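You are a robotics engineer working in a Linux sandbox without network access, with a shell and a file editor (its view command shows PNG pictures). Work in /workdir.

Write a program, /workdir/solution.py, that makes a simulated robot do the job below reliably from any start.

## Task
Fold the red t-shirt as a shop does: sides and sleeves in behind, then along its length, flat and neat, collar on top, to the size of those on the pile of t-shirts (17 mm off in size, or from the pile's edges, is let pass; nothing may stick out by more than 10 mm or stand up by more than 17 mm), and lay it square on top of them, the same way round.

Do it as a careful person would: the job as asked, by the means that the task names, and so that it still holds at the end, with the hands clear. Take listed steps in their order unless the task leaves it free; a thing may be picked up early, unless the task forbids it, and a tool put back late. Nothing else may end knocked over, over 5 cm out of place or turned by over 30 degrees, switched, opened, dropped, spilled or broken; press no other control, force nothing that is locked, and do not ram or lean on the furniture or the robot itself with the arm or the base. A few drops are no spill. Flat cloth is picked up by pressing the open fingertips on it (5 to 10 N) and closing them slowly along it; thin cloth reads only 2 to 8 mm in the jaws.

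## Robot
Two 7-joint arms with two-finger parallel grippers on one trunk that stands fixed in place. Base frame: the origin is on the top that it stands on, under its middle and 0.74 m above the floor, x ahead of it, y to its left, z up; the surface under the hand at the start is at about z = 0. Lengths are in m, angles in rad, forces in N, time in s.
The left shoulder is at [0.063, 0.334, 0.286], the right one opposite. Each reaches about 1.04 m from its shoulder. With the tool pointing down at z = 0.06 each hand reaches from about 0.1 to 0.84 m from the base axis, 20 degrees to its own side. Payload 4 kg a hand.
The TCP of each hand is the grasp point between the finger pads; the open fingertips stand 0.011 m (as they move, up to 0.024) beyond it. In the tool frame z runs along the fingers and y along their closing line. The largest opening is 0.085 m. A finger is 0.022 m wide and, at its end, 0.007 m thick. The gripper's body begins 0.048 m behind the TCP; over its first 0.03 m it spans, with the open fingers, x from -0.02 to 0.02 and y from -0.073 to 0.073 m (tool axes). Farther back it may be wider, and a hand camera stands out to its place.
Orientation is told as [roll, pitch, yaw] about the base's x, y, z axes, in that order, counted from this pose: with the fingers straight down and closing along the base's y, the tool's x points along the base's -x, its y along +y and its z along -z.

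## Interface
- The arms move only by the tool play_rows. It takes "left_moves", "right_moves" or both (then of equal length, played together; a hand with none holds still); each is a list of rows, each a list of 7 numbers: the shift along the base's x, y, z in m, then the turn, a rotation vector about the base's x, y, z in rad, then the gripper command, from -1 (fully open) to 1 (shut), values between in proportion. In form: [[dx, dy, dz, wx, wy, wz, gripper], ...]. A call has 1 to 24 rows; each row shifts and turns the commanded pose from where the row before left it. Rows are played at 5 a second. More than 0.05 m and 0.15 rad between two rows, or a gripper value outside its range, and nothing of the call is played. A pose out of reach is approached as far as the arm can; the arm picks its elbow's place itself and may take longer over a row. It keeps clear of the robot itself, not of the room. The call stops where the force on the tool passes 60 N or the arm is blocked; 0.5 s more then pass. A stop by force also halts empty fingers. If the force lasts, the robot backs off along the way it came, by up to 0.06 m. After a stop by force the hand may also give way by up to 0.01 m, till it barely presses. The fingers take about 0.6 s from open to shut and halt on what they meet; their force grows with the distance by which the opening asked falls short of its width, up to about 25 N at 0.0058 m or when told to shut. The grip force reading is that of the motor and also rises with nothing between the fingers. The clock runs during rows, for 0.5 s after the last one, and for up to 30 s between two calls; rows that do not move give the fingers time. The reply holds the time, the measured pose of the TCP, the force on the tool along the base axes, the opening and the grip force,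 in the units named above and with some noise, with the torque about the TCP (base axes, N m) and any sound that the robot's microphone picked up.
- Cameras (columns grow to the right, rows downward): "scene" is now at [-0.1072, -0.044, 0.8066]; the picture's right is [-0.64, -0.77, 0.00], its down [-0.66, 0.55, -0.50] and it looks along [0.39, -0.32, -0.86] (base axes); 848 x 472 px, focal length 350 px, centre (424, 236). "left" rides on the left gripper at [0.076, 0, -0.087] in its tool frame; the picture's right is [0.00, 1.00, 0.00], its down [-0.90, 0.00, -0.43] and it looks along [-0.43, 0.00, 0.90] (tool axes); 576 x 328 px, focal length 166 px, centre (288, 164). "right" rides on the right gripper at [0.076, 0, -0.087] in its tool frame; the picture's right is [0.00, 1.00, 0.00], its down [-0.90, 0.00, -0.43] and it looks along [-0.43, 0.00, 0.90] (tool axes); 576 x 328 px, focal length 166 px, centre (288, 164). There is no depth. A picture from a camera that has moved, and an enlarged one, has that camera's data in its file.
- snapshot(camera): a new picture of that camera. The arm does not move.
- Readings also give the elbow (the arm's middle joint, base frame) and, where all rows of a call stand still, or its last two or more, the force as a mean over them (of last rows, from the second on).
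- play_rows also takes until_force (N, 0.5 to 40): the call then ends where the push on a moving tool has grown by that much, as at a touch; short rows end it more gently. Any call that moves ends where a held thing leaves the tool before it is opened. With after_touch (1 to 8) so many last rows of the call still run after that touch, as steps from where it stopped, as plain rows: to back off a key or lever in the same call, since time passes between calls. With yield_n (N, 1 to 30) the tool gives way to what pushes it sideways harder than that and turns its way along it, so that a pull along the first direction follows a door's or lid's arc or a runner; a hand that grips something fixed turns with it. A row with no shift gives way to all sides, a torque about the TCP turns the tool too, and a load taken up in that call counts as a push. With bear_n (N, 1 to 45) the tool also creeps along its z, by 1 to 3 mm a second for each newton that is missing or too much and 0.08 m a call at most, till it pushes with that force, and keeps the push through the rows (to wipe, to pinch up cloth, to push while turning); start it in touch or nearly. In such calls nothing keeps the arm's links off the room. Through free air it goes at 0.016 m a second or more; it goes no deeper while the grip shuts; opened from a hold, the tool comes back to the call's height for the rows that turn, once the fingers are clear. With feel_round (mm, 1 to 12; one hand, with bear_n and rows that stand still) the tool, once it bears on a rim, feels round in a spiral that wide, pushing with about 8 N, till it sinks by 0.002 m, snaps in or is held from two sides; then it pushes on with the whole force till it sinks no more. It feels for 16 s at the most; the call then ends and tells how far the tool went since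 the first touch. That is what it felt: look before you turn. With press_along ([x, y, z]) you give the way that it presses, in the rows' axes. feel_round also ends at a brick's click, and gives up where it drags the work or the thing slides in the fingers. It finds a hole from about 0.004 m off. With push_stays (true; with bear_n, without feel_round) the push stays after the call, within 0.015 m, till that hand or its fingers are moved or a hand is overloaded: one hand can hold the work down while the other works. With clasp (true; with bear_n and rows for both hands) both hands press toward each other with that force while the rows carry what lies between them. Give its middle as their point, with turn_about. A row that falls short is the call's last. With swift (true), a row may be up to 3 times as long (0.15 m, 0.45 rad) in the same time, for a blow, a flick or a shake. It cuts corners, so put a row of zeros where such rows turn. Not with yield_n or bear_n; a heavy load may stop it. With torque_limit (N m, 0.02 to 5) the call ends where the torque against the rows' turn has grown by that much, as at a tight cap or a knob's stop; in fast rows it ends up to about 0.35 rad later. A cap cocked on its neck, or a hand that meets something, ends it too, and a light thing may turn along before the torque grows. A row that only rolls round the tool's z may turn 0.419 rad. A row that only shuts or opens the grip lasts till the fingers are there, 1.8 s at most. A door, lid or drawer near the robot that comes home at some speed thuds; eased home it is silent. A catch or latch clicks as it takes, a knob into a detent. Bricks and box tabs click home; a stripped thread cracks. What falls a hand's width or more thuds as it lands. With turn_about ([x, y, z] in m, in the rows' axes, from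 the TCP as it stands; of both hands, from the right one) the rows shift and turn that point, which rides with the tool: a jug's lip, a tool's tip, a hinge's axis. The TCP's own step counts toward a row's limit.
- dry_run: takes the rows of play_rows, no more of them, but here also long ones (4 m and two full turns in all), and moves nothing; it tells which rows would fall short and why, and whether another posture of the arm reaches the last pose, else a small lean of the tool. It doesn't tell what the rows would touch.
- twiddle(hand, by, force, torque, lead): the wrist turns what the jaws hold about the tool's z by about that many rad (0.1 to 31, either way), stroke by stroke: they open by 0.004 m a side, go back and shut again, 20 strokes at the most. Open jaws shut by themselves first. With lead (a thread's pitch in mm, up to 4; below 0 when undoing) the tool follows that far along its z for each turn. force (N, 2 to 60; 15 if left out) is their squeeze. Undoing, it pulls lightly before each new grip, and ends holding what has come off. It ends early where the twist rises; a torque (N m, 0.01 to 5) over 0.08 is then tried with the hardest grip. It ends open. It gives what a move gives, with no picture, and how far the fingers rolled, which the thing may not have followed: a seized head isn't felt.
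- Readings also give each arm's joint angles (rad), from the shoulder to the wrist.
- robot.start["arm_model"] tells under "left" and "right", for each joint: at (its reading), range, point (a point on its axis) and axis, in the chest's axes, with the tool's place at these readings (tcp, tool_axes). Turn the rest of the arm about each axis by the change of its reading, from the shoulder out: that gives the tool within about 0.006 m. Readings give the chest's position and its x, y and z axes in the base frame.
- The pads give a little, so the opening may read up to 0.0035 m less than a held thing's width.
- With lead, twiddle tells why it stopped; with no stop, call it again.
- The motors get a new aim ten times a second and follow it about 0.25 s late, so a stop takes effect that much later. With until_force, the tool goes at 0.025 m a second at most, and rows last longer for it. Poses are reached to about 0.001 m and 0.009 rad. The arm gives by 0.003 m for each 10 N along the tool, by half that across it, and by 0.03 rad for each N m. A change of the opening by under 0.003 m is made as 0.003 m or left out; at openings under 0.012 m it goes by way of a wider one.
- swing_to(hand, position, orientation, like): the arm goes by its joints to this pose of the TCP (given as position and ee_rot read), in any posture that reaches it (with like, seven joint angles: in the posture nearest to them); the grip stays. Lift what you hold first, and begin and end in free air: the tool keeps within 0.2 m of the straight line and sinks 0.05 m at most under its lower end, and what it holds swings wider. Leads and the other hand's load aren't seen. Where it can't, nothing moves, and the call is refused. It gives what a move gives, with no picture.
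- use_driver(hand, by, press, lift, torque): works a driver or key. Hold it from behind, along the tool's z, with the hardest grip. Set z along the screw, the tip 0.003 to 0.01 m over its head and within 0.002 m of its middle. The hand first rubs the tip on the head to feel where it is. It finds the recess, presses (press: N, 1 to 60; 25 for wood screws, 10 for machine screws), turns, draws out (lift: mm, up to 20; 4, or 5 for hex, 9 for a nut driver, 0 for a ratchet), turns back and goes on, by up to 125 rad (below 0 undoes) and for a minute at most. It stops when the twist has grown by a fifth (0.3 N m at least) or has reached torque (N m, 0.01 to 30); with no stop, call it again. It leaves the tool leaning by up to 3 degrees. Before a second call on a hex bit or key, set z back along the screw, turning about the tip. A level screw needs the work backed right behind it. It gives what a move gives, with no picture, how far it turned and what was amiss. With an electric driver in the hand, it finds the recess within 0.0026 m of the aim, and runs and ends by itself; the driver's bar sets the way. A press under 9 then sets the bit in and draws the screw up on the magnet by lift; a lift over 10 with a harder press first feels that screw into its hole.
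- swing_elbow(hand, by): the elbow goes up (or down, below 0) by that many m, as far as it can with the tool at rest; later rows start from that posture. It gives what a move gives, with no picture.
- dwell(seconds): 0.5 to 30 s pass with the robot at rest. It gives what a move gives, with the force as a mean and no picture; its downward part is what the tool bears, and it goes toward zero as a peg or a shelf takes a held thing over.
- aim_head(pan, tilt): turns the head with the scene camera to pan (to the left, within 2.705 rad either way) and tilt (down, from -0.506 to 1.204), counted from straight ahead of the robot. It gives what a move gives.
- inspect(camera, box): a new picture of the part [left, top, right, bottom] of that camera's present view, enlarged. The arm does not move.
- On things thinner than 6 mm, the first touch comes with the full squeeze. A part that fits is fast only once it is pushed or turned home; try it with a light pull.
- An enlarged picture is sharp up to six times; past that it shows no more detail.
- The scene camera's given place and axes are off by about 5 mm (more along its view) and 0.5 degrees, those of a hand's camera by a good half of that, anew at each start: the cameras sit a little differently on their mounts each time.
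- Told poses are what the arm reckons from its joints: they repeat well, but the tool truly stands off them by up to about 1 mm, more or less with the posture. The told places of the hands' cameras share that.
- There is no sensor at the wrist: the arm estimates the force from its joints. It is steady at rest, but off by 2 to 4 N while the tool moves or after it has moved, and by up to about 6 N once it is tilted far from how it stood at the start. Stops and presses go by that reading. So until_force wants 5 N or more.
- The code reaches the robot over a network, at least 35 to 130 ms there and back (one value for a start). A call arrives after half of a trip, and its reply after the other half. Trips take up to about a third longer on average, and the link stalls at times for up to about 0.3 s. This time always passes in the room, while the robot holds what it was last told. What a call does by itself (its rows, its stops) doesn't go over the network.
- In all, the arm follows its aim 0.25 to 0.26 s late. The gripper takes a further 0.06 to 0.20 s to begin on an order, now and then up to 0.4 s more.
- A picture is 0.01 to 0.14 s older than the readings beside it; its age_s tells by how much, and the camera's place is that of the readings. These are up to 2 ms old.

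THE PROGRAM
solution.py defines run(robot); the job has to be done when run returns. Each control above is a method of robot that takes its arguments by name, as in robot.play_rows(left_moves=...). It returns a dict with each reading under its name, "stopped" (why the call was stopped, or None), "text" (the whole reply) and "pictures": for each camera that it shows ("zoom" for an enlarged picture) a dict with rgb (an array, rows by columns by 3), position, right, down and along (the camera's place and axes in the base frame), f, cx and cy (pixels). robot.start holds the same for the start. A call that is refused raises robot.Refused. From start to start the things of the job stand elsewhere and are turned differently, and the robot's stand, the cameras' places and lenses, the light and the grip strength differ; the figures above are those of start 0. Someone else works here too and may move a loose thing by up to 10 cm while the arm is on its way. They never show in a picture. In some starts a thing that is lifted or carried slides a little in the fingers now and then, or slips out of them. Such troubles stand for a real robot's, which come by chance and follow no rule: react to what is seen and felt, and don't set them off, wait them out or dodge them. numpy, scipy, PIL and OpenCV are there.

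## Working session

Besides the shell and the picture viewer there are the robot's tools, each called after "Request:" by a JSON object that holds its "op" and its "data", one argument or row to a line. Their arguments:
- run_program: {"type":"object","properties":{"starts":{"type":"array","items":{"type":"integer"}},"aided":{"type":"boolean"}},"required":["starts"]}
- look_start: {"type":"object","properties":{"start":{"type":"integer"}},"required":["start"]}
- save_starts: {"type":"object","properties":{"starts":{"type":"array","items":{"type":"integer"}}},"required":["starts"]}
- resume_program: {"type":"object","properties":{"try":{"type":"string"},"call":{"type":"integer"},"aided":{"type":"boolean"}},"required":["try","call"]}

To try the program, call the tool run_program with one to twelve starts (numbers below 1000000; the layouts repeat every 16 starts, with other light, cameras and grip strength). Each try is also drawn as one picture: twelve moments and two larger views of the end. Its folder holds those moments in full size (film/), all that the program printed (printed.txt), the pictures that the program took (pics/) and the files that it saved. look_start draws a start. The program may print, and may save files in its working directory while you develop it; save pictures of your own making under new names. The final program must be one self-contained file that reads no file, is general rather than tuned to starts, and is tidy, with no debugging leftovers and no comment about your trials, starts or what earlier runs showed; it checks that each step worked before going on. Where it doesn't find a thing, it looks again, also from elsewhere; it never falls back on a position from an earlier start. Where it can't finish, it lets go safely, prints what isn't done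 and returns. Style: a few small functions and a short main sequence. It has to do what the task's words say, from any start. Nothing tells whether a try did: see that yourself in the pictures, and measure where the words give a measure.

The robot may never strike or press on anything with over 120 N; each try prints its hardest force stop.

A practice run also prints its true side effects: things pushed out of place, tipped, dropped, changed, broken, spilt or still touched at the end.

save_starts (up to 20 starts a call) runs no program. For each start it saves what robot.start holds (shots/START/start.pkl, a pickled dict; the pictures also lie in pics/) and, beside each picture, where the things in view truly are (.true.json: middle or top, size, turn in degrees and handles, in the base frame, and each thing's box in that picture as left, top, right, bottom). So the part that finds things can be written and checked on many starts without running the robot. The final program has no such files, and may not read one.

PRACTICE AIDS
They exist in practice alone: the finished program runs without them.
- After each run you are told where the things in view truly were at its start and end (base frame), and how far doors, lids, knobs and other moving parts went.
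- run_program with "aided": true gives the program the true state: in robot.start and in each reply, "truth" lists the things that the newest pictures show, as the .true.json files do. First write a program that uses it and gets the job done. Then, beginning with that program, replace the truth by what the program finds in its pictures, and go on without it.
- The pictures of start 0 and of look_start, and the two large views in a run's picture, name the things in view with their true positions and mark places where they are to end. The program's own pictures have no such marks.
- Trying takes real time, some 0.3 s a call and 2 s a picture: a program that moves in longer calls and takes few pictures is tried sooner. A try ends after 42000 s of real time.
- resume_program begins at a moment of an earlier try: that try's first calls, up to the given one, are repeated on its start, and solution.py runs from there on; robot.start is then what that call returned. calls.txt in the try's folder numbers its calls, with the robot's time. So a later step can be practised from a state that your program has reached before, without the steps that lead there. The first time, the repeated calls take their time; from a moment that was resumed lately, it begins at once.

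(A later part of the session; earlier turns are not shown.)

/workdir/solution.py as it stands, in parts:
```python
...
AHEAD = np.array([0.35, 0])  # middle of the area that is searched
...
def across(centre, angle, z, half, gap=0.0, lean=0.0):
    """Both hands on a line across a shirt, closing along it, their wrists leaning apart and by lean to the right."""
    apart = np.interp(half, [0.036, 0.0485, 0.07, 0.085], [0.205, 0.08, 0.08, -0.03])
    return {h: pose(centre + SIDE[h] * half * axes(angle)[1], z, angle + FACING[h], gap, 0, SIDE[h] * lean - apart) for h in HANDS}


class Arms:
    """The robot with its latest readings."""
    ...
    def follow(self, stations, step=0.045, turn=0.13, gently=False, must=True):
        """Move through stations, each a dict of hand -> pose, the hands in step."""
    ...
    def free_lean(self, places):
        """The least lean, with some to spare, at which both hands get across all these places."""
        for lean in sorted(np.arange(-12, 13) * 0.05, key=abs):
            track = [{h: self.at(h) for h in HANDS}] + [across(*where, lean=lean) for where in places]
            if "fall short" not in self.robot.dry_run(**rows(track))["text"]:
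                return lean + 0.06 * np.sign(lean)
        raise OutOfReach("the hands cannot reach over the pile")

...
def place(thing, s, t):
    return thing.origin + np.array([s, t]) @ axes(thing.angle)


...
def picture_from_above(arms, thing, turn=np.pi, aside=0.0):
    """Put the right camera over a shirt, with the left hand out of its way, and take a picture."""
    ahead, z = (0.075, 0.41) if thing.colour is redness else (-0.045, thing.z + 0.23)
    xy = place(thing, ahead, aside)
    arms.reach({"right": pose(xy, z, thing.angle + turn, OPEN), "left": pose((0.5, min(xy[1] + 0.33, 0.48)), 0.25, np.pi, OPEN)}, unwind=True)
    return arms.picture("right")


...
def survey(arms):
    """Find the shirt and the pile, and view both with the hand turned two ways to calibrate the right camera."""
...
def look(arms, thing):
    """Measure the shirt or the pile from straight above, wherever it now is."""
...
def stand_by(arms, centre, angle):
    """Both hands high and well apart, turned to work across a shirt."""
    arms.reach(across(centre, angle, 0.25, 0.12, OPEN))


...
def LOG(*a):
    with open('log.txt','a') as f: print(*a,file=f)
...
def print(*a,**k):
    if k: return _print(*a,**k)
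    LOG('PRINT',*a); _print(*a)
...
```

```bash
cd /workdir && cat dev/core.py
```

```text
"""Fold the red t-shirt as a shop does and lay it on the pile.

The shirt stays face up. For each fold both hands pinch the fold line, lift it until the flap hangs
free and lay the shirt down on the flap: first the two sides, then the lower half, onto the pile.
In a shirt's own axes, s runs from the collar to the hem and t to the left of that.
"""
from contextlib import suppress
from types import SimpleNamespace

import cv2
import numpy as np
from scipy.optimize import least_squares
from scipy.spatial.transform import Rotation

HANDS = ("left", "right")
SIDE = {"left": 1, "right": -1}
FACING = {"left": 1.5 * np.pi, "right": 0.5 * np.pi}  # yaws with the cameras on the outer sides
SHOULDER = {"left": np.array([0.06, 0.33, 0.286]), "right": np.array([0.06, -0.33, 0.286])}
REACH = (0.255, 0.722)       # usable distance from shoulder to wrist
TIP = 0.024                  # shut fingertips beyond the TCP
WRIST = 0.334                # wrist joint behind the fingertips
OPEN = 0.085
AHEAD = np.array([0.35, 0])  # middle of the area that is searched
CELL = 0.002                 # cell size of the views from above
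FLAT = 0.005                 # height of a shirt that lies on the table
SPREAD = {"left": 0.032, "right": 0.008}  # room left at the hem and the shoulder for the cloth to spread
INSET = 0.035                # how far in from its sides the folded strip is pinched
SLACK = 0.007                # how far each hand gives inward while the strip hangs


class Failed(Exception):
    """The job cannot be finished."""


class Disturbed(Failed):
    """A step went wrong and has to begin with a new look."""


class OutOfReach(Disturbed):
    """A trial without moving shows that the hands would not get there."""


def axes(angle):
    """Unit vectors along a heading and to its left."""
    c, s = np.cos(angle), np.sin(angle)
    return np.array([c, s]), np.array([-s, c])


# ---------------------------------------------------------------- moving

def pose(xy, z, yaw, gap, roll=0.0, pitch=0.0):
    """Fingertip place, yaw, roll across the closing line, pitch about it, and the opening."""
    return np.array([xy[0], xy[1], z, yaw, roll, pitch, gap])


def turn_of(p):
    return Rotation.from_euler("ZXY", p[3:6])


def tcp(p):
    return p[:3] + turn_of(p).apply([0, 0, TIP])


def rows(track):
    """The rows that lead the hands along a track, a list of dicts of hand -> pose."""
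    def row(a, b):
        turn = (turn_of(b) * turn_of(a).inv()).as_rotvec()
        return [float(x) for x in (*(tcp(b) - tcp(a)), *turn, np.clip(1 - 2 * b[6] / OPEN, -1, 1))]
    return {h + "_moves": [row(a[h], b[h]) for a, b in zip(track, track[1:])] for h in track[0]}


def leaned(hand, p, may_roll=True):
    """The pose nearest to p, at the same fingertip place, that the arm reaches."""
    steps = np.arange(-0.8, 0.81, 0.02)
    roll, pitch = (g.ravel() for g in np.meshgrid(steps if may_roll else [p[4]], steps))
    turns = Rotation.from_euler("ZXY", np.c_[np.full_like(roll, p[3]), roll, pitch])
    span = np.linalg.norm(p[:3] + turns.apply([0, 0, WRIST]) - SHOULDER[hand], axis=1)
    miss = np.maximum(0, np.maximum(REACH[0] - span, span - REACH[1]))
    best = np.argmin(1000 * miss + (roll - p[4]) ** 2 + 4 * (pitch - p[5]) ** 2)
    return pose(p, p[2], p[3], p[6], roll[best], pitch[best])


def reachable(poses):
    return {h: leaned(h, p) for h, p in poses.items()}


def across(centre, angle, z, half, gap=0.0, lean=0.0):
    """Both hands on a line across a shirt, closing along it, their wrists leaning apart and by lean to the right."""
    apart = np.interp(half, [0.036, 0.0485, 0.07, 0.085], [0.205, 0.08, 0.08, -0.03])
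    return {h: pose(centre + SIDE[h] * half * axes(angle)[1], z, angle + FACING[h], gap, 0, SIDE[h] * lean - apart) for h in HANDS}


class Arms:
    """The robot with its latest readings."""

    def __init__(self, robot):
        self.robot = robot
        self.reply = robot.start
        self.yaw = {h: robot.start[h + "_ee_rot"][2] for h in HANDS}
        self.gap = {h: robot.start[h + "_finger_gap"] for h in HANDS}
        self.mount = np.zeros(6)  # error of the right camera's place on its hand
        self.trail = []           # the way that the held cloth has come

    def at(self, hand):
        turn = Rotation.from_euler("xyz", self.reply[hand + "_ee_rot"])
        tip = np.array(self.reply[hand + "_position"]) - turn.apply([0, 0, TIP])
        yaw, roll, pitch = turn.as_euler("ZXY")
        yaw += 2 * np.pi * round((self.yaw[hand] - yaw) / (2 * np.pi))
        return pose(tip, tip[2], yaw, self.gap[hand], roll, pitch)

    def is_at(self, hand, p):
        miss = self.at(hand) - p
        return np.linalg.norm(miss[:3]) < 0.015 and np.linalg.norm(miss[3:6]) < 0.1

    def holds(self, hand):
        """How thick the cloth between the shut fingers is, allowing for the give of the pads."""
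        return self.reply[hand + "_finger_gap"] + 4.5e-5 * self.reply[hand + "_finger_force"]

    def play(self, track, **options):
        self.reply = self.robot.play_rows(**rows(track), **options)
        for h, p in track[-1].items():
            self.yaw[h], self.gap[h] = p[3], p[6]

    def follow(self, stations, step=0.045, turn=0.13, gently=False, must=True):
        """Move through stations, each a dict of hand -> pose, the hands in step."""
        track = [{h: self.at(h) for h in stations[0]}]
        for goal in stations:
            now = track[-1]
            count = max(max(np.linalg.norm(goal[h][:3] - now[h][:3]) / step, np.linalg.norm(goal[h][3:6] - now[h][3:6]) / turn, 1) for h in now)
            track += [{h: now[h] + share * (goal[h] - now[h]) for h in now} for share in np.linspace(0, 1, int(np.ceil(count)) + 1)[1:]]
        if gently:
            padded = track[:1] * 3 + track + track[-1:] * 3
            track = [{h: sum(p[h] for p in padded[i:i + 4]) / 4 for h in track[0]} for i in range(len(padded) - 3)]
        for first in range(0, len(track) - 1, 24):
            part = track[first:first + 25]
            self.play(part)
            if self.reply["stopped"]:
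                raise Disturbed(f"a move was stopped: {self.reply['stopped']}")
            if not all(self.is_at(h, p) for h, p in part[-1].items()):
                if must:
                    raise Disturbed("a hand could not reach its place")
                return

    def reach(self, goals, unwind=False):
        """Go through free air as near to these poses as may be; an arm that gets stuck swings there in its usual posture."""
        goals = reachable(goals)
        self.follow([goals], must=False)
        for hand in HANDS:
            p, q = goals[hand], self.reply[hand + "_joint angles"]
            heading = np.arctan2(*(p[:2] - SHOULDER[hand][:2])[::-1])
            usual = [float(x) for x in (-SIDE[hand] * heading, 0.4, 0, 1.5, 0, 1.3, SIDE[hand] * (np.pi - p[3] + heading))]
            if not self.is_at(hand, p) or abs(q[6] - usual[6]) > 2 or unwind and abs(q[2]) > np.pi / 2:
                with suppress(self.robot.Refused):
                    self.reply = self.robot.swing_to(hand=hand, position=tcp(p).tolist(), orientation=turn_of(p).as_euler("xyz").tolist(), like=usual)
                    self.yaw[hand] = p[3]

    def free_lean(self, places):
        """The least lean, with some to spare, at which both hands get across all these places."""
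        for lean in sorted(np.arange(-12, 13) * 0.05, key=abs):
            track = [{h: self.at(h) for h in HANDS}] + [across(*where, lean=lean) for where in places]
            if "fall short" not in self.robot.dry_run(**rows(track))["text"]:
                return lean + 0.06 * np.sign(lean)
        raise OutOfReach("the hands cannot reach over the pile")

    def picture(self, camera):
        picture = self.robot.snapshot(camera=camera)["pictures"][camera]
        return remounted(picture, self.mount) if camera == "right" else picture


# ---------------------------------------------------------------- seeing

def remounted(picture, error):
    """The picture with its camera shifted and turned, in its own axes, by error."""
    frame = np.column_stack([picture[k] for k in ("right", "down", "along")])
    right, down, along = (frame @ Rotation.from_rotvec(error[3:]).as_matrix()).T
    return dict(picture, position=picture["position"] + frame @ error[:3], right=right, down=down, along=along)


def pixel(picture, points):
    ray = points - picture["position"]
    scale = picture["f"] / np.maximum(ray @ picture["along"], 1e-6)
    return np.array([picture["cx"] + scale * (ray @ picture["right"]), picture["cy"] + scale * (ray @ picture["down"])])


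def view_from_above(picture, origin, angle, z, half):
    """The plane at height z as a square picture about origin, rows along angle, with the table as white."""
    ticks = np.arange(-half, half + CELL / 2, CELL)
    u, n = axes(angle)
    xy = origin + ticks[:, None, None] * u + ticks[None, :, None] * n
    where = (pixel(picture, np.dstack([xy, np.full(xy.shape[:2], z)])) - 0.5).astype("f4")
    rgb = cv2.GaussianBlur(cv2.remap(picture["rgb"], *where, cv2.INTER_LINEAR).astype("f4"), (0, 0), 0.8) + 1
    light = rgb.sum(-1)
    return rgb / np.median(rgb[light >= np.percentile(light, 90)], axis=0), ticks


def redness(rgb):
    return (rgb[..., 0] - 2 * rgb[..., 1] + rgb[..., 2]) / (rgb.max(-1) + 0.08) * (rgb[..., 0] > 1.2 * rgb[..., 2])


def blueness(rgb):
    return np.minimum(rgb[..., 2] - rgb[..., 0], 3 * (rgb[..., 2] - rgb[..., 1])) / (rgb.max(-1) + 0.08)


def largest(mask):
    """The largest patch of a mask, with its holes filled."""
    contours = cv2.findContours(mask.astype("u1"), cv2.RETR_EXTERNAL, cv2.CHAIN_APPROX_SIMPLE)[0]
    patch = np.zeros(mask.shape, "u1")
    if contours:
        cv2.drawContours(patch, [max(contours, key=cv2.contourArea)], -1, 1, -1)
    return patch > 0


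def grown(mask, cells):
    return cv2.dilate(mask.astype("u1"), cv2.getStructuringElement(cv2.MORPH_ELLIPSE, (2 * cells + 1,) * 2)) > 0


def garment(rgb, colour):
    """Masks of a shirt of that colour and of the print on it; they are empty where nothing is seen."""
    value = colour(rgb)
    smooth = cv2.GaussianBlur(value, (0, 0), 1.2)
    tone = max(0.3, np.sort(smooth, axis=None)[-int(0.01 / CELL ** 2)])
    core = largest(~grown(smooth < 0.7 * tone, 2))
    if not core.any():
        return core, core
    hull = cv2.fillConvexPoly(np.zeros(core.shape, "u1"), cv2.convexHull(cv2.findNonZero(core.astype("u1"))), 1)
    cloth = grown(hull, 6) & (value > 0.35 * tone)
    inside = largest(~grown(~grown(cloth, 8), 9))
    yellow = (rgb[..., 1] > 1.2 * np.median(rgb[core, 1])) & (rgb[..., 1] > rgb[..., 2])
    star = largest(inside & ~cloth & yellow)
    return largest(cloth | grown(star, 2) & inside), star


def cells(mask, ticks):
    return ticks[np.argwhere(mask)]


def extents(mask, ticks):
    """Lowest and highest coordinate of the mask in each row."""
    seen = np.where(mask.any(1), 1.0, np.nan)
    return seen * (ticks[mask.argmax(1)] - CELL / 2), seen * (ticks[::-1][mask[:, ::-1].argmax(1)] + CELL / 2)


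def edge_line(ticks, values):
    """Robust slope and offset of an edge."""
    keep = np.isfinite(values)
    for _ in range(3):
        fit = np.polyfit(ticks[keep], values[keep], 1)
        miss = np.abs(values - np.polyval(fit, ticks))
        keep = miss <= max(CELL, 2 * np.nanmedian(miss))
    return fit


def edge_heading(mask):
    """Heading of the mask's straight edges, but for quarter turns."""
    soft = cv2.GaussianBlur(mask.astype("f4"), (0, 0), 3)
    slope = cv2.Sobel(soft, -1, 0, 1) + 1j * cv2.Sobel(soft, -1, 1, 0)
    slope = slope[np.abs(slope) > 0.3]
    return max(np.radians(np.arange(-45, 45, 0.5)), key=lambda a: np.abs(slope) @ np.exp(8 * np.cos(4 * (np.angle(slope) - a))))


def spot(picture, colour, z):
    """Where the print of a shirt is and the rough heading from its collar to its hem, or None."""
    rgb, ticks = view_from_above(picture, AHEAD, 0.0, z, 0.65)
    mask, star = garment(rgb, colour)
    if star.sum() * CELL ** 2 < 0.001:
        return None
    middle = cells(star, ticks).mean(0)
    points = cells(mask, ticks) - middle

    def hemward(angle):
        s, t = (points @ axis for axis in axes(angle))
        return s[np.abs(t) < 0.06].max() if colour is redness else -s.mean()
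    angle = max(edge_heading(mask) + np.pi / 2 * np.arange(-1, 3), key=hemward)
    return SimpleNamespace(origin=AHEAD + middle, angle=angle, z=z, colour=colour, area=star.sum())


def outline(picture, colour, origin, angle, z):
    """The edges of a shirt in the given axes, or None."""
    rgb, ticks = view_from_above(picture, origin, angle, z, 0.33)
    mask = garment(rgb, colour)[0]
    if mask[:, np.abs(ticks) < 0.07].any(1).sum() * CELL < 0.15:
        return None
    (right, left), (near, far) = extents(mask, ticks), extents(mask.T, ticks)
    collar, end = np.nanmin(near[np.abs(ticks) < 0.08]), np.nanmedian(far[np.abs(ticks) < 0.07])
    return SimpleNamespace(colour=colour, origin=origin, angle=angle, z=z, ticks=ticks, mask=mask, left=left, right=right,
                           near=near, far=far, rgb=rgb, collar=collar, end=end, length=end - collar)


def place(thing, s, t):
    return thing.origin + np.array([s, t]) @ axes(thing.angle)


def measure(picture, colour, z):
    """The outline of the red shirt about its print, or of the pile about its middle, or None."""
    rough = spot(picture, colour, z)
    if not rough:
        return None
    origin, angle, folded = rough.origin, rough.angle, colour is blueness
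    for _ in range(3):
        shirt = outline(picture, colour, origin, angle, z - 0.007 * folded)
        if not shirt:
            return None
        straight = (shirt.ticks < shirt.end - 0.025) & (shirt.ticks > (shirt.collar + 0.05 if folded else 0.06))
        if straight.sum() < 20:
            return None
        left, right = (edge_line(shirt.ticks[straight], edge[straight]) for edge in (shirt.left, shirt.right))
        angle += np.arctan((left[0] + right[0]) / 2)
        if folded:
            origin = place(shirt, (shirt.collar + shirt.end) / 2, (left[1] + right[1]) / 2)
    shirt.z, shirt.star, shirt.area, shirt.width = z, rough.origin, rough.area, left[1] - right[1]
    return shirt


# ---------------------------------------------------------------- looking

def search(arms, colour, z):
    """Find a shirt with any camera, from new places as long as it is not seen."""
    for x, y, pan in ((None, None, None), (0.45, 0.3, 0.0), (0.45, 0.45, 0.7), (0.5, 0.15, -0.7)):
        if x is not None:
            arms.reach({h: pose((x, SIDE[h] * y), 0.3, np.pi, OPEN) for h in HANDS})
            arms.robot.aim_head(pan=pan, tilt=1.05)
        for camera in ("scene", *HANDS):
            found = spot(arms.picture(camera), colour, z)
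            if found:
                return found
    raise Failed("the red shirt was not found" if colour is redness else "the pile was not found")


def picture_from_above(arms, thing, turn=np.pi, aside=0.0):
    """Put the right camera over a shirt, with the left hand out of its way, and take a picture."""
    ahead, z = (0.075, 0.41) if thing.colour is redness else (-0.045, thing.z + 0.23)
    xy = place(thing, ahead, aside)
    arms.reach({"right": pose(xy, z, thing.angle + turn, OPEN), "left": pose((0.5, min(xy[1] + 0.33, 0.48)), 0.25, np.pi, OPEN)}, unwind=True)
    return arms.picture("right")


def fit_mount(views):
    """The right camera's error on its hand and the height of the pile, from sightings of both prints; None if they disagree."""
    def misses(x):
        seen = [pixel(remounted(picture, x[:6]), point) - pixel(picture, np.r_[found.origin, found.z])
                for point, sightings in zip(x[6:].reshape(2, 3), views) for picture, found in sightings]
        return np.r_[np.ravel(seen) / 0.4, x[:3] / 0.002, x[3:6] / 0.004, (x[8] - FLAT) / 0.001]
    fit = least_squares(misses, np.r_[np.zeros(6), *(np.r_[v[0][1].origin, v[0][1].z] for v in views)])
    baseline = np.ptp([picture["position"] for picture, _ in views[1]], axis=0).max()
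    return (fit.x[:6], fit.x[11]) if np.abs(fit.fun).max() < 4 and baseline > 0.1 else None


def survey(arms):
    """Find the shirt and the pile, and view both with the hand turned two ways to calibrate the right camera."""
    things = [search(arms, redness, FLAT), search(arms, blueness, 0.04)]
    for aside in (0, 0.03, -0.03):
        views = [], []
        for target, turn in ((0, np.pi / 2), (0, np.pi), (1, np.pi), (1, np.pi / 2)):
            picture = picture_from_above(arms, things[target], turn, aside)
            for i, thing in enumerate(things):
                found = spot(picture, thing.colour, thing.z)
                if found and found.area > 0.8 * thing.area:
                    views[i].append((picture, found))
        fit = len(views[0]) > 1 and len(views[1]) > 2 and fit_mount(views)
        if fit:
            arms.mount, things[1].z = fit
            return things
        things = [look(arms, thing) for thing in things]
    raise Failed("the shirt and the pile could not be measured")


def look(arms, thing):
    """Measure the shirt or the pile from straight above, wherever it now is."""
    for _ in range(5):
        seen = measure(picture_from_above(arms, thing), thing.colour, thing.z)
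        if seen and np.linalg.norm(seen.origin - thing.origin) < 0.04:
            return seen
        thing = seen or search(arms, thing.colour, thing.z)
    raise Failed("the red shirt could not be measured" if thing.colour is redness else "the pile could not be measured")


def astray(arms, thing):
    """Whether the hands' cameras now see a shirt outside the outline that it had."""
    area = 0
    for hand in HANDS:
        picture = arms.picture(hand)
        rgb, ticks = view_from_above(picture, thing.origin, thing.angle, max(thing.z - 0.007, 0.012), 0.33)
        outside = cells(garment(rgb, thing.colour)[0] & ~grown(thing.mask, 7), ticks) @ axes(thing.angle) + thing.origin
        area += CELL ** 2 * np.sum(np.linalg.norm(outside - picture["position"][:2], axis=1) < 1.3 * picture["position"][2])
    return area > 0.001


def follow_pile(arms, pile):
    """Set the pile's place to where a camera now sees its print."""
    sightings = [spot(arms.picture(camera), blueness, pile.z) for camera in HANDS]
    now = max(filter(None, sightings), key=lambda found: found.area, default=None) or spot(arms.picture("scene"), blueness, pile.z)
    if not now:
        raise Disturbed("the pile was moved out of sight")
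    now.angle = pile.angle + (now.angle - pile.angle + np.pi / 4) % (np.pi / 2) - np.pi / 4
    pile.origin, pile.angle = place(now, *(np.array(axes(pile.angle)) @ (pile.origin - pile.star))), now.angle


# ---------------------------------------------------------------- handling cloth

def pinch(arms, shirt, spots, gap, least):
    """Press the open fingertips on the cloth and close them along it, until all its layers are held."""
    arms.follow([reachable({h: pose(p, 0.1, p[3], gap, 0, p[5]) for h, p in spots.items()})])
    if astray(arms, shirt):
        raise Disturbed("the shirt was moved")
    hands = HANDS
    for _ in range(4):
        low = 0.008 - 0.1 * (gap - 0.04)
        arms.follow([{h: pose(spots[h], low + 0.011 * abs(np.sin(spots[h][5])), spots[h][3], gap, 0, spots[h][5]) for h in hands}], step=0.03)
        gaps = [gap] * 5 + [*np.linspace(gap, 0.013, 4), 0]
        arms.play([{h: np.r_[arms.at(h)[:6], g] for h in hands} for g in gaps], bear_n=10, press_along=[0, 0, -1])
        arms.trail = [{h: arms.at(h) + [0, 0, 0.005, 0, 0, 0, 0] for h in HANDS}]
        hands = [h for h in HANDS if arms.holds(h) < least]
        if not hands:
            return
        arms.follow([{h: arms.at(h) + [0, 0, up, 0, 0, 0, g] for h in hands} for up, g in ((0.002, 0.02), (0.02, gap))])
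        gap = min(gap + 0.008, 0.08)
    raise Disturbed("the cloth could not be pinched up")


def carry(arms, stations, **options):
    arms.trail += stations
    arms.follow(stations, step=0.025, **options)
    if min(arms.holds(h) for h in HANDS) < 0.002:
        raise Disturbed("the shirt slipped out of the fingers")


def let_go(arms, outward, gap):
    now, arms.trail = {h: arms.at(h) for h in HANDS}, []
    arms.follow([{h: np.r_[p[:6], gap] for h, p in now.items()},
                 reachable({h: np.r_[p[:2] + 0.01 * outward, p[2] + 0.06, p[3:6], gap] for h, p in now.items()})], step=0.02, must=False)


def put_back(arms):
    """Retrace the way with whatever is still held, and let go where it was taken."""
    distances = [sum(np.linalg.norm(arms.at(h)[:3] - p[:3]) for h, p in station.items()) for station in arms.trail]
    if distances:
        with suppress(Disturbed):
            arms.follow(arms.trail[np.argmin(distances)::-1], step=0.025, must=False)
    let_go(arms, np.zeros(2), 0.03)


def stand_by(arms, centre, angle):
    """Both hands high and well apart, turned to work across a shirt."""
    arms.reach(across(centre, angle, 0.25, 0.12, OPEN))


# ---------------------------------------------------------------- folding

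def fold_side(arms, shirt, line, way, outward):
    """Pinch at t = line(s, hand) by the hem and the shoulder, and carry along way(hand), a list of (shift in t, height)."""
    spots = {h: leaned(h, pose(place(shirt, s, line(s, h)), FLAT, shirt.angle + np.pi, 0), may_roll=False)
             for h, s in (("left", shirt.end - 0.022), ("right", shirt.collar + 0.055))}
    pinch(arms, shirt, spots, 0.04, 0.0034)
    n = axes(shirt.angle)[1]
    paths = [[pose(p[:2] + t * n, z + 0.011 * abs(np.sin(p[5])), p[3], 0, 0, p[5]) for t, z in way(h)] for h, p in spots.items()]
    carry(arms, [reachable(dict(zip(spots, pair))) for pair in zip(*paths)])
    let_go(arms, outward * n, 0.02)


def fold_left_side(arms, shirt, pile):
    """Lift the fold line, draw it back from the pile and lay it down over the hanging side."""
    flap = np.nanmax(np.abs([shirt.left, shirt.right])) - pile.width / 2 - 0.013
    pile_points = cells(pile.mask, pile.ticks) @ axes(pile.angle) + pile.origin
    room = np.min((pile_points - shirt.origin) @ axes(shirt.angle)[1]) - pile.width / 2 - 0.02
    back = np.clip(flap + 0.035 - room, 0.04, 0.12)
    way = [(-0.3 * back, 0.08), (-back, flap + 0.025), (-back, flap + 0.005), (flap - back - 0.025, 0.03), (flap - back + 0.035, 0.012)]
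    fold_side(arms, shirt, lambda s, h: (pile.width - SPREAD[h]) / 2 - 0.002, lambda h: way, 1)


def fold_right_side(arms, shirt, pile):
    """Raise the fold line about the first fold, as a page is turned, and lay it back over the hanging side."""
    part = (shirt.ticks > shirt.collar + 0.05) & (shirt.ticks < shirt.end - 0.02)
    edge = edge_line(shirt.ticks[part], shirt.left[part])
    width = {h: pile.width - SPREAD[h] for h in HANDS}

    def way(hand):
        hinge, radius = width[hand] - 0.01, width[hand] - 0.025
        arc = [(hinge - radius * np.cos(a), FLAT + radius * np.sin(a)) for a in np.radians([25, 50, 70, 88])]
        return arc + [(hinge - 0.02, radius - 0.005), (0.04, 0.03), (-0.005, 0.012)]
    fold_side(arms, shirt, lambda s, h: np.polyval(edge, s) - width[h], way, -1)


def fold_onto_pile(arms, shirt, pile):
    """Lift the strip one pile's length from its collar, set its hem on the pile and lay it forward, doubled."""
    s, gap = shirt.collar + pile.length, 0.07
    near = np.abs(shirt.ticks - s) < 0.015
    left, right = np.nanmedian(shirt.left[near]), np.nanmedian(shirt.right[near])
    centre, half = place(shirt, s, (left + right) / 2), (left - right) / 2 - INSET
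    slack, hang, top = max(half - SLACK, 0.036), pile.length - gap / 2 + 0.005, pile.z + 0.002
    end = pile.length / 2 - 0.55 * gap + 0.004
    start = end - hang + 0.005
    lift = [(centre, shirt.angle, z, w) for z, w in ((0.04, half), (0.13, slack), (top + hang + 0.03, slack))]

    def lay():
        return [(place(pile, s, 0), pile.angle, top + z, w) for s, z, w in (
            (start, hang + 0.03, slack), (start, hang, slack), (start + 0.035, hang - 0.025, slack),
            (end - 0.1, 0.115, slack), (end - 0.025, 0.04, half), (end, 0.02, half))]
    stand_by(arms, centre, shirt.angle)
    lean = arms.free_lean([(centre, shirt.angle, FLAT, half)] + lift + lay())
    pinch(arms, shirt, reachable(across(centre, shirt.angle, FLAT, half, lean=0.8 * lean)), gap, 0.0062)
    carry(arms, [reachable(across(*where, lean=0.8 * lean)) for where in lift], gently=True)
    carry(arms, [across(*lay()[0], lean=lean)], turn=0.07, gently=True)
    if astray(arms, pile):
        follow_pile(arms, pile)
        lean = arms.free_lean(lay())
        carry(arms, [across(*lay()[0], lean=lean)], turn=0.07, gently=True)
    arms.robot.dwell(seconds=1.5)
    carry(arms, [across(*where, lean=lean) for where in lay()[1:]], gently=True)
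    let_go(arms, axes(pile.angle)[0], 0.025)


def fold_due(shirt, pile, length):
    """The first fold that the shirt, as it now lies, still lacks."""
    if shirt.length < 0.85 * length or np.nanmedian(shirt.left - shirt.right) < 0.75 * pile.width:
        raise Failed("the shirt lies crumpled")
    if np.nanmax(shirt.left) > pile.width / 2 + 0.035:
        return fold_left_side
    if np.nanmax(shirt.left - shirt.right) > pile.width + 0.025:
        return fold_right_side
    return fold_onto_pile


def fold_shirt(arms):
    """Make the folds, each after a new look, and return the pile that the shirt then lies on."""
    shirt, pile = survey(arms)
    length = 0
    for _ in range(8):
        pile, shirt = look(arms, pile), look(arms, shirt)
        length = max(length, shirt.length)
        fold = fold_due(shirt, pile, length)
        try:
            fold(arms, shirt, pile)
            if fold is fold_onto_pile:
                return pile
        except Disturbed as trouble:
            print(f"Looking again: {trouble}")
            put_back(arms)
    raise Failed("the folds would not hold")


# ---------------------------------------------------------------- finishing

def touch_up(arms, pile, strokes, step):
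    """Move both hands across the packet through (s, t, height over the pile, half their distance, opening), then away."""
    lean = arms.free_lean([(place(pile, s, t), pile.angle, pile.z + up, half, gap) for s, t, up, half, gap in dict.fromkeys(strokes)])
    stations = [across(place(pile, s, t), pile.angle, pile.z + up + 0.011 * abs(np.sin(lean)), half, gap, lean) for s, t, up, half, gap in strokes]
    arms.follow(stations[:1])
    arms.follow(stations[1:], step=step)
    stand_by(arms, AHEAD, pile.angle)


def pat_flat(arms, pile):
    """Press the fingertips down on the fold and over the tucked sleeves."""
    pats = [(0.09, 0, 0.008, 0.07, 0), (0.02, 0.017, 0.01, 0.053, 0.05), (0.02, -0.017, 0.01, 0.053, 0.05),
            (-0.035, -0.017, 0.012, 0.053, 0.05), (-0.035, 0.017, 0.012, 0.053, 0.05)]
    touch_up(arms, pile, [(s, t, z + up, half, gap) for s, t, z, half, gap in pats for up in (0.05, 0, 0, 0.05)], 0.02)


def tuck_in(arms, pile, edge):
    """Push both sides of the packet in, just above the pile, where this edge stands out most."""
    s = np.clip(pile.ticks[edge > np.nanmax(edge) - 0.003].mean(), -0.065, 0.06)
    push = [(0.001, 0.018), (0.007, 0.008), (0.007, -0.015), (0.007, -0.015), (0.007, 0.025)]
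    way = [(0.1, 0.045, 0.015), (0.001, 0.04, 0.015), *((up, out, gap) for gap in (0.015, 0.055) for up, out in push), (0.08, 0.03, 0.055)]
    stand_by(arms, AHEAD, pile.angle)
    touch_up(arms, pile, [(s, 0, up, pile.width / 2 + 0.011 + out, gap) for up, out, gap in way], 0.01)


def look_at_packet(arms, pile):
    """The folded shirt's outline in the pile's axes, each side as seen from straight above it."""
    views = [outline(picture_from_above(arms, pile, aside=t), redness, pile.origin, pile.angle, pile.z + 0.015) for t in (0.07, -0.07)]
    if not all(views):
        raise Failed("the shirt does not lie on the pile")
    views[1].left = views[0].left
    return views[1]


def overhangs(packet, pile):
    """How far each side reaches past the pile's edge, or past the packet's own where that lies further in."""
    return np.array([np.nanmax(edge) - min(pile.width / 2, np.nanpercentile(edge, 60)) for edge in (packet.left, -packet.right)])


def neaten(arms, pile):
    """Pat the packet flat and tuck in what sticks out; return its outline."""
    pat_flat(arms, pile)
    packet = look_at_packet(arms, pile)
    for _ in range(2):
        out = overhangs(packet, pile)
        if out.max() < 0.0095 and out.sum() < 0.015:
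            break
        with suppress(OutOfReach):
            tuck_in(arms, pile, (packet.left, -packet.right)[out.argmax()])
        packet = look_at_packet(arms, pile)
    return packet


def faults(packet, pile):
    edges = np.array([[np.nanmax(packet.left), -np.nanmin(packet.right)], [np.nanmax(packet.far), -np.nanmin(packet.near)]])
    beyond = edges - np.array([[pile.width], [pile.length]]) / 2
    checks = {"it is not the size of the pile": np.abs(beyond.sum(1)).max() > 0.017,
              "it is not square on the pile": np.abs(beyond).max() > 0.017,
              "a side sticks out": overhangs(packet, pile).max() > 0.01}
    return [fault for fault, found in checks.items() if found]


def run(robot):
    arms = Arms(robot)
    try:
        pile = fold_shirt(arms)
        wrong = faults(neaten(arms, pile), pile)
        print("Not done: the shirt is folded on the pile, but " + " and ".join(wrong) if wrong else "Done: the shirt lies folded on the pile")
    except (Failed, robot.Refused) as trouble:
        print(f"Not done: {trouble}")
        with suppress(Failed, robot.Refused):
            put_back(arms)
```

```bash
cd /workdir && cat dev/hooks.py; cat dev/var.py; cat dev/build.sh; cat dev/sum.sh
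```

```text
# ---- dev hooks
import os, time, traceback
T0=time.time()
def LOG(*a):
    with open('log.txt','a') as f: print(*a,file=f)
def mm(x): return np.round(np.array(x,float)*1000).astype(int).tolist()
class Spy:
    def __init__(s,robot): s._r=robot; s.start=robot.start; s.Refused=robot.Refused; s.n=0; s.red=None; s.blue=None; s.clock=0; s.fold=''
    def __getattr__(s,name):
        f=getattr(s._r,name)
        def call(**k):
            import inspect as I
            r=f(**k); s.n+=1
            if 'left_ee_rot' in r: s.last=r
            if name=='snapshot': s.pic=r['pictures']
            if name=='dry_run': LOG('   dry',r['text'][:130]); return r
            who=[x.function for x in I.stack()[1:6] if x.function not in('follow','play','picture','call','run','<module>','_run','<genexpr>','<listcomp>')][:2]
            s.fold=([x.function[5:] for x in I.stack()[1:10] if x.function.startswith('fold_') and x.function not in('fold_shirt','fold_side')][-1:]+[''])[0]
            LOG(f"#{s.n} [{time.time()-T0:5.0f}s t={r.get('clock',0):.1f}] {name} {'<'.join(who)} {k.get('camera','')} {'STOP '+r['stopped'] if r['stopped'] else ''}")
            if name not in('snapshot','inspect','dry_run'):
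                for h in HANDS:
                    R=Rotation.from_euler('xyz',r[h+'_ee_rot'])
                    LOG('    ',h[0],mm(np.array(r[h+'_position'])-R.apply([0,0,TIP])),np.round(R.as_euler('ZXY'),2).tolist(),'F',r[h+'_force'],'gap',r[h+'_finger_gap'],r[h+'_finger_force'],'q',np.round(r[h+'_joint angles'],1).tolist())
                for ln in r['text'].split('\n'):
                    if not ln.startswith(('left_','right_','chest','head','clock')) and 'joints allow' not in ln: LOG('     !',ln)
            if k.get('bear_n'): LOG('PINCH',s.fold,'%.1fs'%(r['clock']-s.clock),[(h[0],round(r[h+'_finger_gap']*1000,1),round(r[h+'_finger_force'])) for h in HANDS if h+'_moves' in k])
            s.clock=r.get('clock',s.clock)
            t=[t for t in r.get('truth',[]) if 'red' in t['name']]
            if t and name=='snapshot': s.red=t[0]
            t=[t for t in r.get('truth',[]) if 'blue' in t['name']]
            if t and 'yaw' in t[0]: s.blue=t[0]
            return r
        return call

NSEE=[0]; NP=[0]; SPY=[None]; NN=[0]
_measure=measure
def measure(picture,colour,z):
    m=_measure(picture,colour,z)
    if m is None: LOG('MEASURE none',colour.__name__); return m
    m.u,m.n=axes(m.angle)
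    if colour is blueness:
        t=SPY[0].blue; tr=[mm([(m.origin-t['centre'][:2])@m.u,(m.origin-t['centre'][:2])@m.n]),round(float(np.degrees(m.angle)+90-t['yaw']),1)] if t else ''
        LOG('PILE',tr,mm(m.origin),'%.1f'%(np.degrees(m.angle)+90),'size',mm([m.width,m.length,m.z])); return m
    NSEE[0]+=1
    idx=[np.argmin(abs(m.ticks-s)) for s in np.linspace(m.collar+0.045,m.end-0.012,6)]
    LOG('SHIRT',mm(m.origin),'%.1f'%np.degrees(m.angle),'s',mm([m.collar,m.end]),'L',mm(np.nan_to_num(m.left[idx])),'R',mm(np.nan_to_num(m.right[idx])))
    t=SPY[0].red
    if t:
        c=np.array(t['own_corners']); neck=np.array(t['neck'][:2]); loc=[mm([(p[:2]-m.origin)@m.u,(p[:2]-m.origin)@m.n,p[2]]) for p in c]
        LOG('TRUE',loc,'neck',mm([(neck-m.origin)@m.u,(neck-m.origin)@m.n]),'top',t['top_z'])
    cv2.imwrite(f'shirt{NSEE[0]}.png',np.clip(m.rgb[::-1,::-1,::-1]*220,0,255).astype('u1'))
    return m
_fit=fit_mount
def fit_mount(views):
    f=_fit(views)
    LOG('MOUNT',[[(mm(o.origin-v[0][1].origin),int(o.area)) for _,o in v] for v in views],f and (np.round(f[0]*1000,1).tolist(),round(f[1]*1000,1)))
    return f
_astray=astray
def astray(arms,thing):
    a=_astray(arms,thing); LOG('ASTRAY',thing.colour.__name__,int(a)); return a
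_free=Arms.free_lean
def _fl(self,places):
    l=_free(self,places); LOG('LEAN %.2f'%l); return l
Arms.free_lean=_fl
_look_at_packet=look_at_packet
def look_at_packet(arms,pile):
    m=_look_at_packet(arms,pile); robot=SPY[0]; NP[0]+=1; t,b=robot.red,robot.blue
    at=lambda e,x: np.nan_to_num(e[np.argmin(abs(m.ticks-x))]); xs=(-.085,-.06,-.02,.02,.06,.095)
    LOG('END',NP[0],'box',mm([np.nanmin(m.near),np.nanmax(m.far),np.nanmin(m.right),np.nanmax(m.left)]),'W',mm(np.nanmax(m.left)-np.nanmin(m.right)),'L',mm([at(m.left,x) for x in xs]),'R',mm([at(m.right,x) for x in xs]),'over',mm(overhangs(m,pile)))
    c=pile.origin; u,n=axes(pile.angle)
    if t:
        f=lambda q: mm([(np.array(q[:2])-c)@u,(np.array(q[:2])-c)@n])
        LOG('END   corners',sorted(f(q) for q in t['corners']),'own',[f(q) for q in t['own_corners']],'neck',f(t['neck']),'top',t['top_z'],'pile',b and f(b['centre']))
    picture_from_above(arms,pile)
    p=remounted(zoom_at(robot,'right',np.r_[c,0.06],0.22),arms.mount)
    g=np.arange(-.16,.16,.0008); xy=c+g[:,None,None]*u+g[None,:,None]*n
    im=cv2.remap(p['rgb'],*(pixel(p,np.dstack([xy,np.full(xy.shape[:2],.055)]))-.5).astype('f4'),1)[::-1,::-1,::-1].copy()
    cv2.rectangle(im,(200-118,200-143),(200+118,200+143),(255,255,0),1); cv2.imwrite(f'end{NP[0]}.png',im)
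    ST['arms'],ST['pile']=arms,pile
    return m
ST={}
_run=run
def zoom_at(robot,cam,point,r):
    p=robot.pic[cam]; H,W=p['rgb'].shape[:2]
    d=np.array(point)-p['position']; z=d@p['along']; a=p['cx']+p['f']*(d@p['right'])/z; b=p['cy']+p['f']*(d@p['down'])/z; r=r*p['f']/z
    return robot.inspect(camera=cam,box=[int(max(0,a-r)),int(max(0,b-r*.8)),int(min(W,a+r)),int(min(H,b+r*.8))])['pictures']['zoom']
def final_views(robot,arms,pile):
    arms.follow([{'right':pose([0.5,-0.3],0.3,arms.at('right')[3],OPEN)}],must=False)
    robot.snapshot(camera='scene'); cv2.imwrite('side.png',zoom_at(robot,'scene',np.r_[pile.origin,0.05],0.2)['rgb'][...,::-1])
# forced troubles
def once(key):
    if ST.get(key): ST[key]=None; LOG('NOTE FORCED',key); return True
_fls=fold_left_side; _fop=fold_onto_pile; _carry=carry
def fold_left_side(arms,shirt,pile):
    if once('shift_shirt'): shirt.origin=shirt.origin+[0.03,0.03]
    return _fls(arms,shirt,pile)
def fold_onto_pile(arms,shirt,pile):
    d=ST.get('shift_pile')
    if once('shift_pile'): pile.origin=pile.origin+d; pile.star=pile.star+d
    return _fop(arms,shirt,pile)
def carry(arms,stations,**o):
    key='slip_'+SPY[0].fold; d=ST.get(key)
    if once(key):
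        hand,n=d; _carry(arms,stations[:n],**o); p=arms.at(hand); arms.follow([{hand:p+[0,0,0,0,0,0,.03]}]*3+[{hand:p}]*3); raise Disturbed('forced slip')
    return _carry(arms,stations,**o)
_ov=overhangs
def overhangs(packet,pile):
    import inspect as I
    return _ov(packet,pile)+(.01 if I.stack()[1].function=='neaten' and once('tuck') else 0)
_print=print
def print(*a,**k):
    if k: return _print(*a,**k)
    LOG('PRINT',*a); _print(*a)
def run(robot):
    k=int(os.getcwd().split('start')[-1].split('_')[0]); v=VAR(k); LOG('VARIANT',k,k%16,v)
    for a,b in v.items(): (globals() if a.isupper() else ST)[a]=dict(zip(HANDS,b)) if a=='SPREAD' else b
    spy=SPY[0]=Spy(robot)
    try:
        _run(spy)
        if 'arms' in ST: final_views(spy,ST['arms'],ST['pile'])
    except Exception as e:
        LOG(traceback.format_exc()); print('EXC',e)
if 'mock' in os.getcwd():
    _due=fold_due; SEQ=[fold_left_side,fold_left_side,fold_right_side,fold_onto_pile]; INSET=.11
    def fold_due(*a): _due(*a); return SEQ.pop(0) if SEQ else fold_onto_pile
    _outline=outline
    def outline(p,c,o,a,z):
        m=_outline(p,blueness if z>.015 else c,o,a,z if z<.015 else .0)
        if c is redness and z>.015 and m: m.left=m.left+.01
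        return m
    _survey=survey
def VAR(k): return {}
cd /workdir; cat dev/core.py dev/var.py dev/hooks.py > solution.py
# usage: sum.sh runno
for d in $(ls -dv /workdir/runs/$1_start*); do f=$d/log.txt
echo "$(grep -h ^VARIANT $f | cut -c9- | tr -d "' ") $(grep -h ^PILE $f | tail -1 | sed 's/\] \[[-0-9, ]*\] [-0-9.]* size/]/') $(grep -h ^ASTRAY $f | awk '{printf "%s/", $3}') $(grep -h ^PINCH $f | sed "s/.*s \[//; s/('[lr]', //g; s/, [0-9]*)//g; s/\]//" | tr '\n' '|')" | sed 's/, /,/g'
(grep -hE "^SHIRT" $f | tail -1 | sed 's/.* s \[/  strip s [/' | tr '\n' ' '; grep -hE "^TRUE" $f | tail -1 | sed 's/TRUE \[\[[-0-9]*, \([-0-9]*\), [0-9]*\], \[[-0-9]*, \([-0-9]*\),.*top/hem \1 \2 top/' ; grep -hE "^END" $f | tr '\n' '|' | sed 's/|END   corners.* own/XXX&/; s/|END \([0-9]\)/\nEND \1/g' | sed 's/XXX//; s/|END   corners [^o]*own \[\(\[[^]]*\], \[[^]]*\]\)[^n]*/ hem \1 /; s/|$//; s/END/ /'; echo; grep -hE "^(     ! .*(reach|stopped)|.*Error|.*Failed|.*Disturbed|NOTE|PRINT|LEAN [-0]*\.*[1-9]|LEAN -*0\.0*[1-9]|MEASURE)" $f | cut -c1-170 | sort | uniq -c) | grep -v '^$' | sed 's/, /,/g' | cut -c1-210; done
```

```bash
cd /workdir && bash dev/build.sh && cat >> solution.py <<'EOF'
def _run(robot):
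    arms=Arms(robot)
    shirt,pile=survey(arms)
    pile,shirt=look(arms,pile),look(arms,shirt)
    s=shirt.collar+pile.length; centre=place(shirt,s,0.02); half=0.05
    stand_by(arms,centre,shirt.angle)
    hang=pile.length-.03; top=pile.z; end=pile.length/2-.0345; start=end-hang+.005
    lift=[(centre,shirt.angle,z,w) for z,w in ((0.005,half),(0.04,half),(0.13,.04),(top+hang+.03,.04))]
    lay=[(place(pile,s,0),pile.angle,top+z,w) for s,z,w in ((start,hang+.03,.04),(start,hang,.04),(start+.035,hang-.025,.04),(end-.1,.115,.04),(end-.025,.04,half),(end,.02,half))]
    lean=arms.free_lean(lift+lay)
    arms.follow([across(*lay[0],lean=lean)])
    arms.follow([across(*w,lean=lean) for w in lay[1:4]])
    stand_by(arms,AHEAD,pile.angle)
    for s in (-.06,0,.06):
        try: arms.free_lean([(place(pile,s,0),pile.angle,pile.z+up,pile.width/2+.011+out,.015) for up,out in ((.1,.045),(.001,.04),(.007,-.015))])
        except OutOfReach: LOG('NOTE tuck out of reach',s)
    picture_from_above(arms,pile,aside=.07); picture_from_above(arms,pile,aside=-.07)
    print('ok')
EOF
```

```text
(no output)
```

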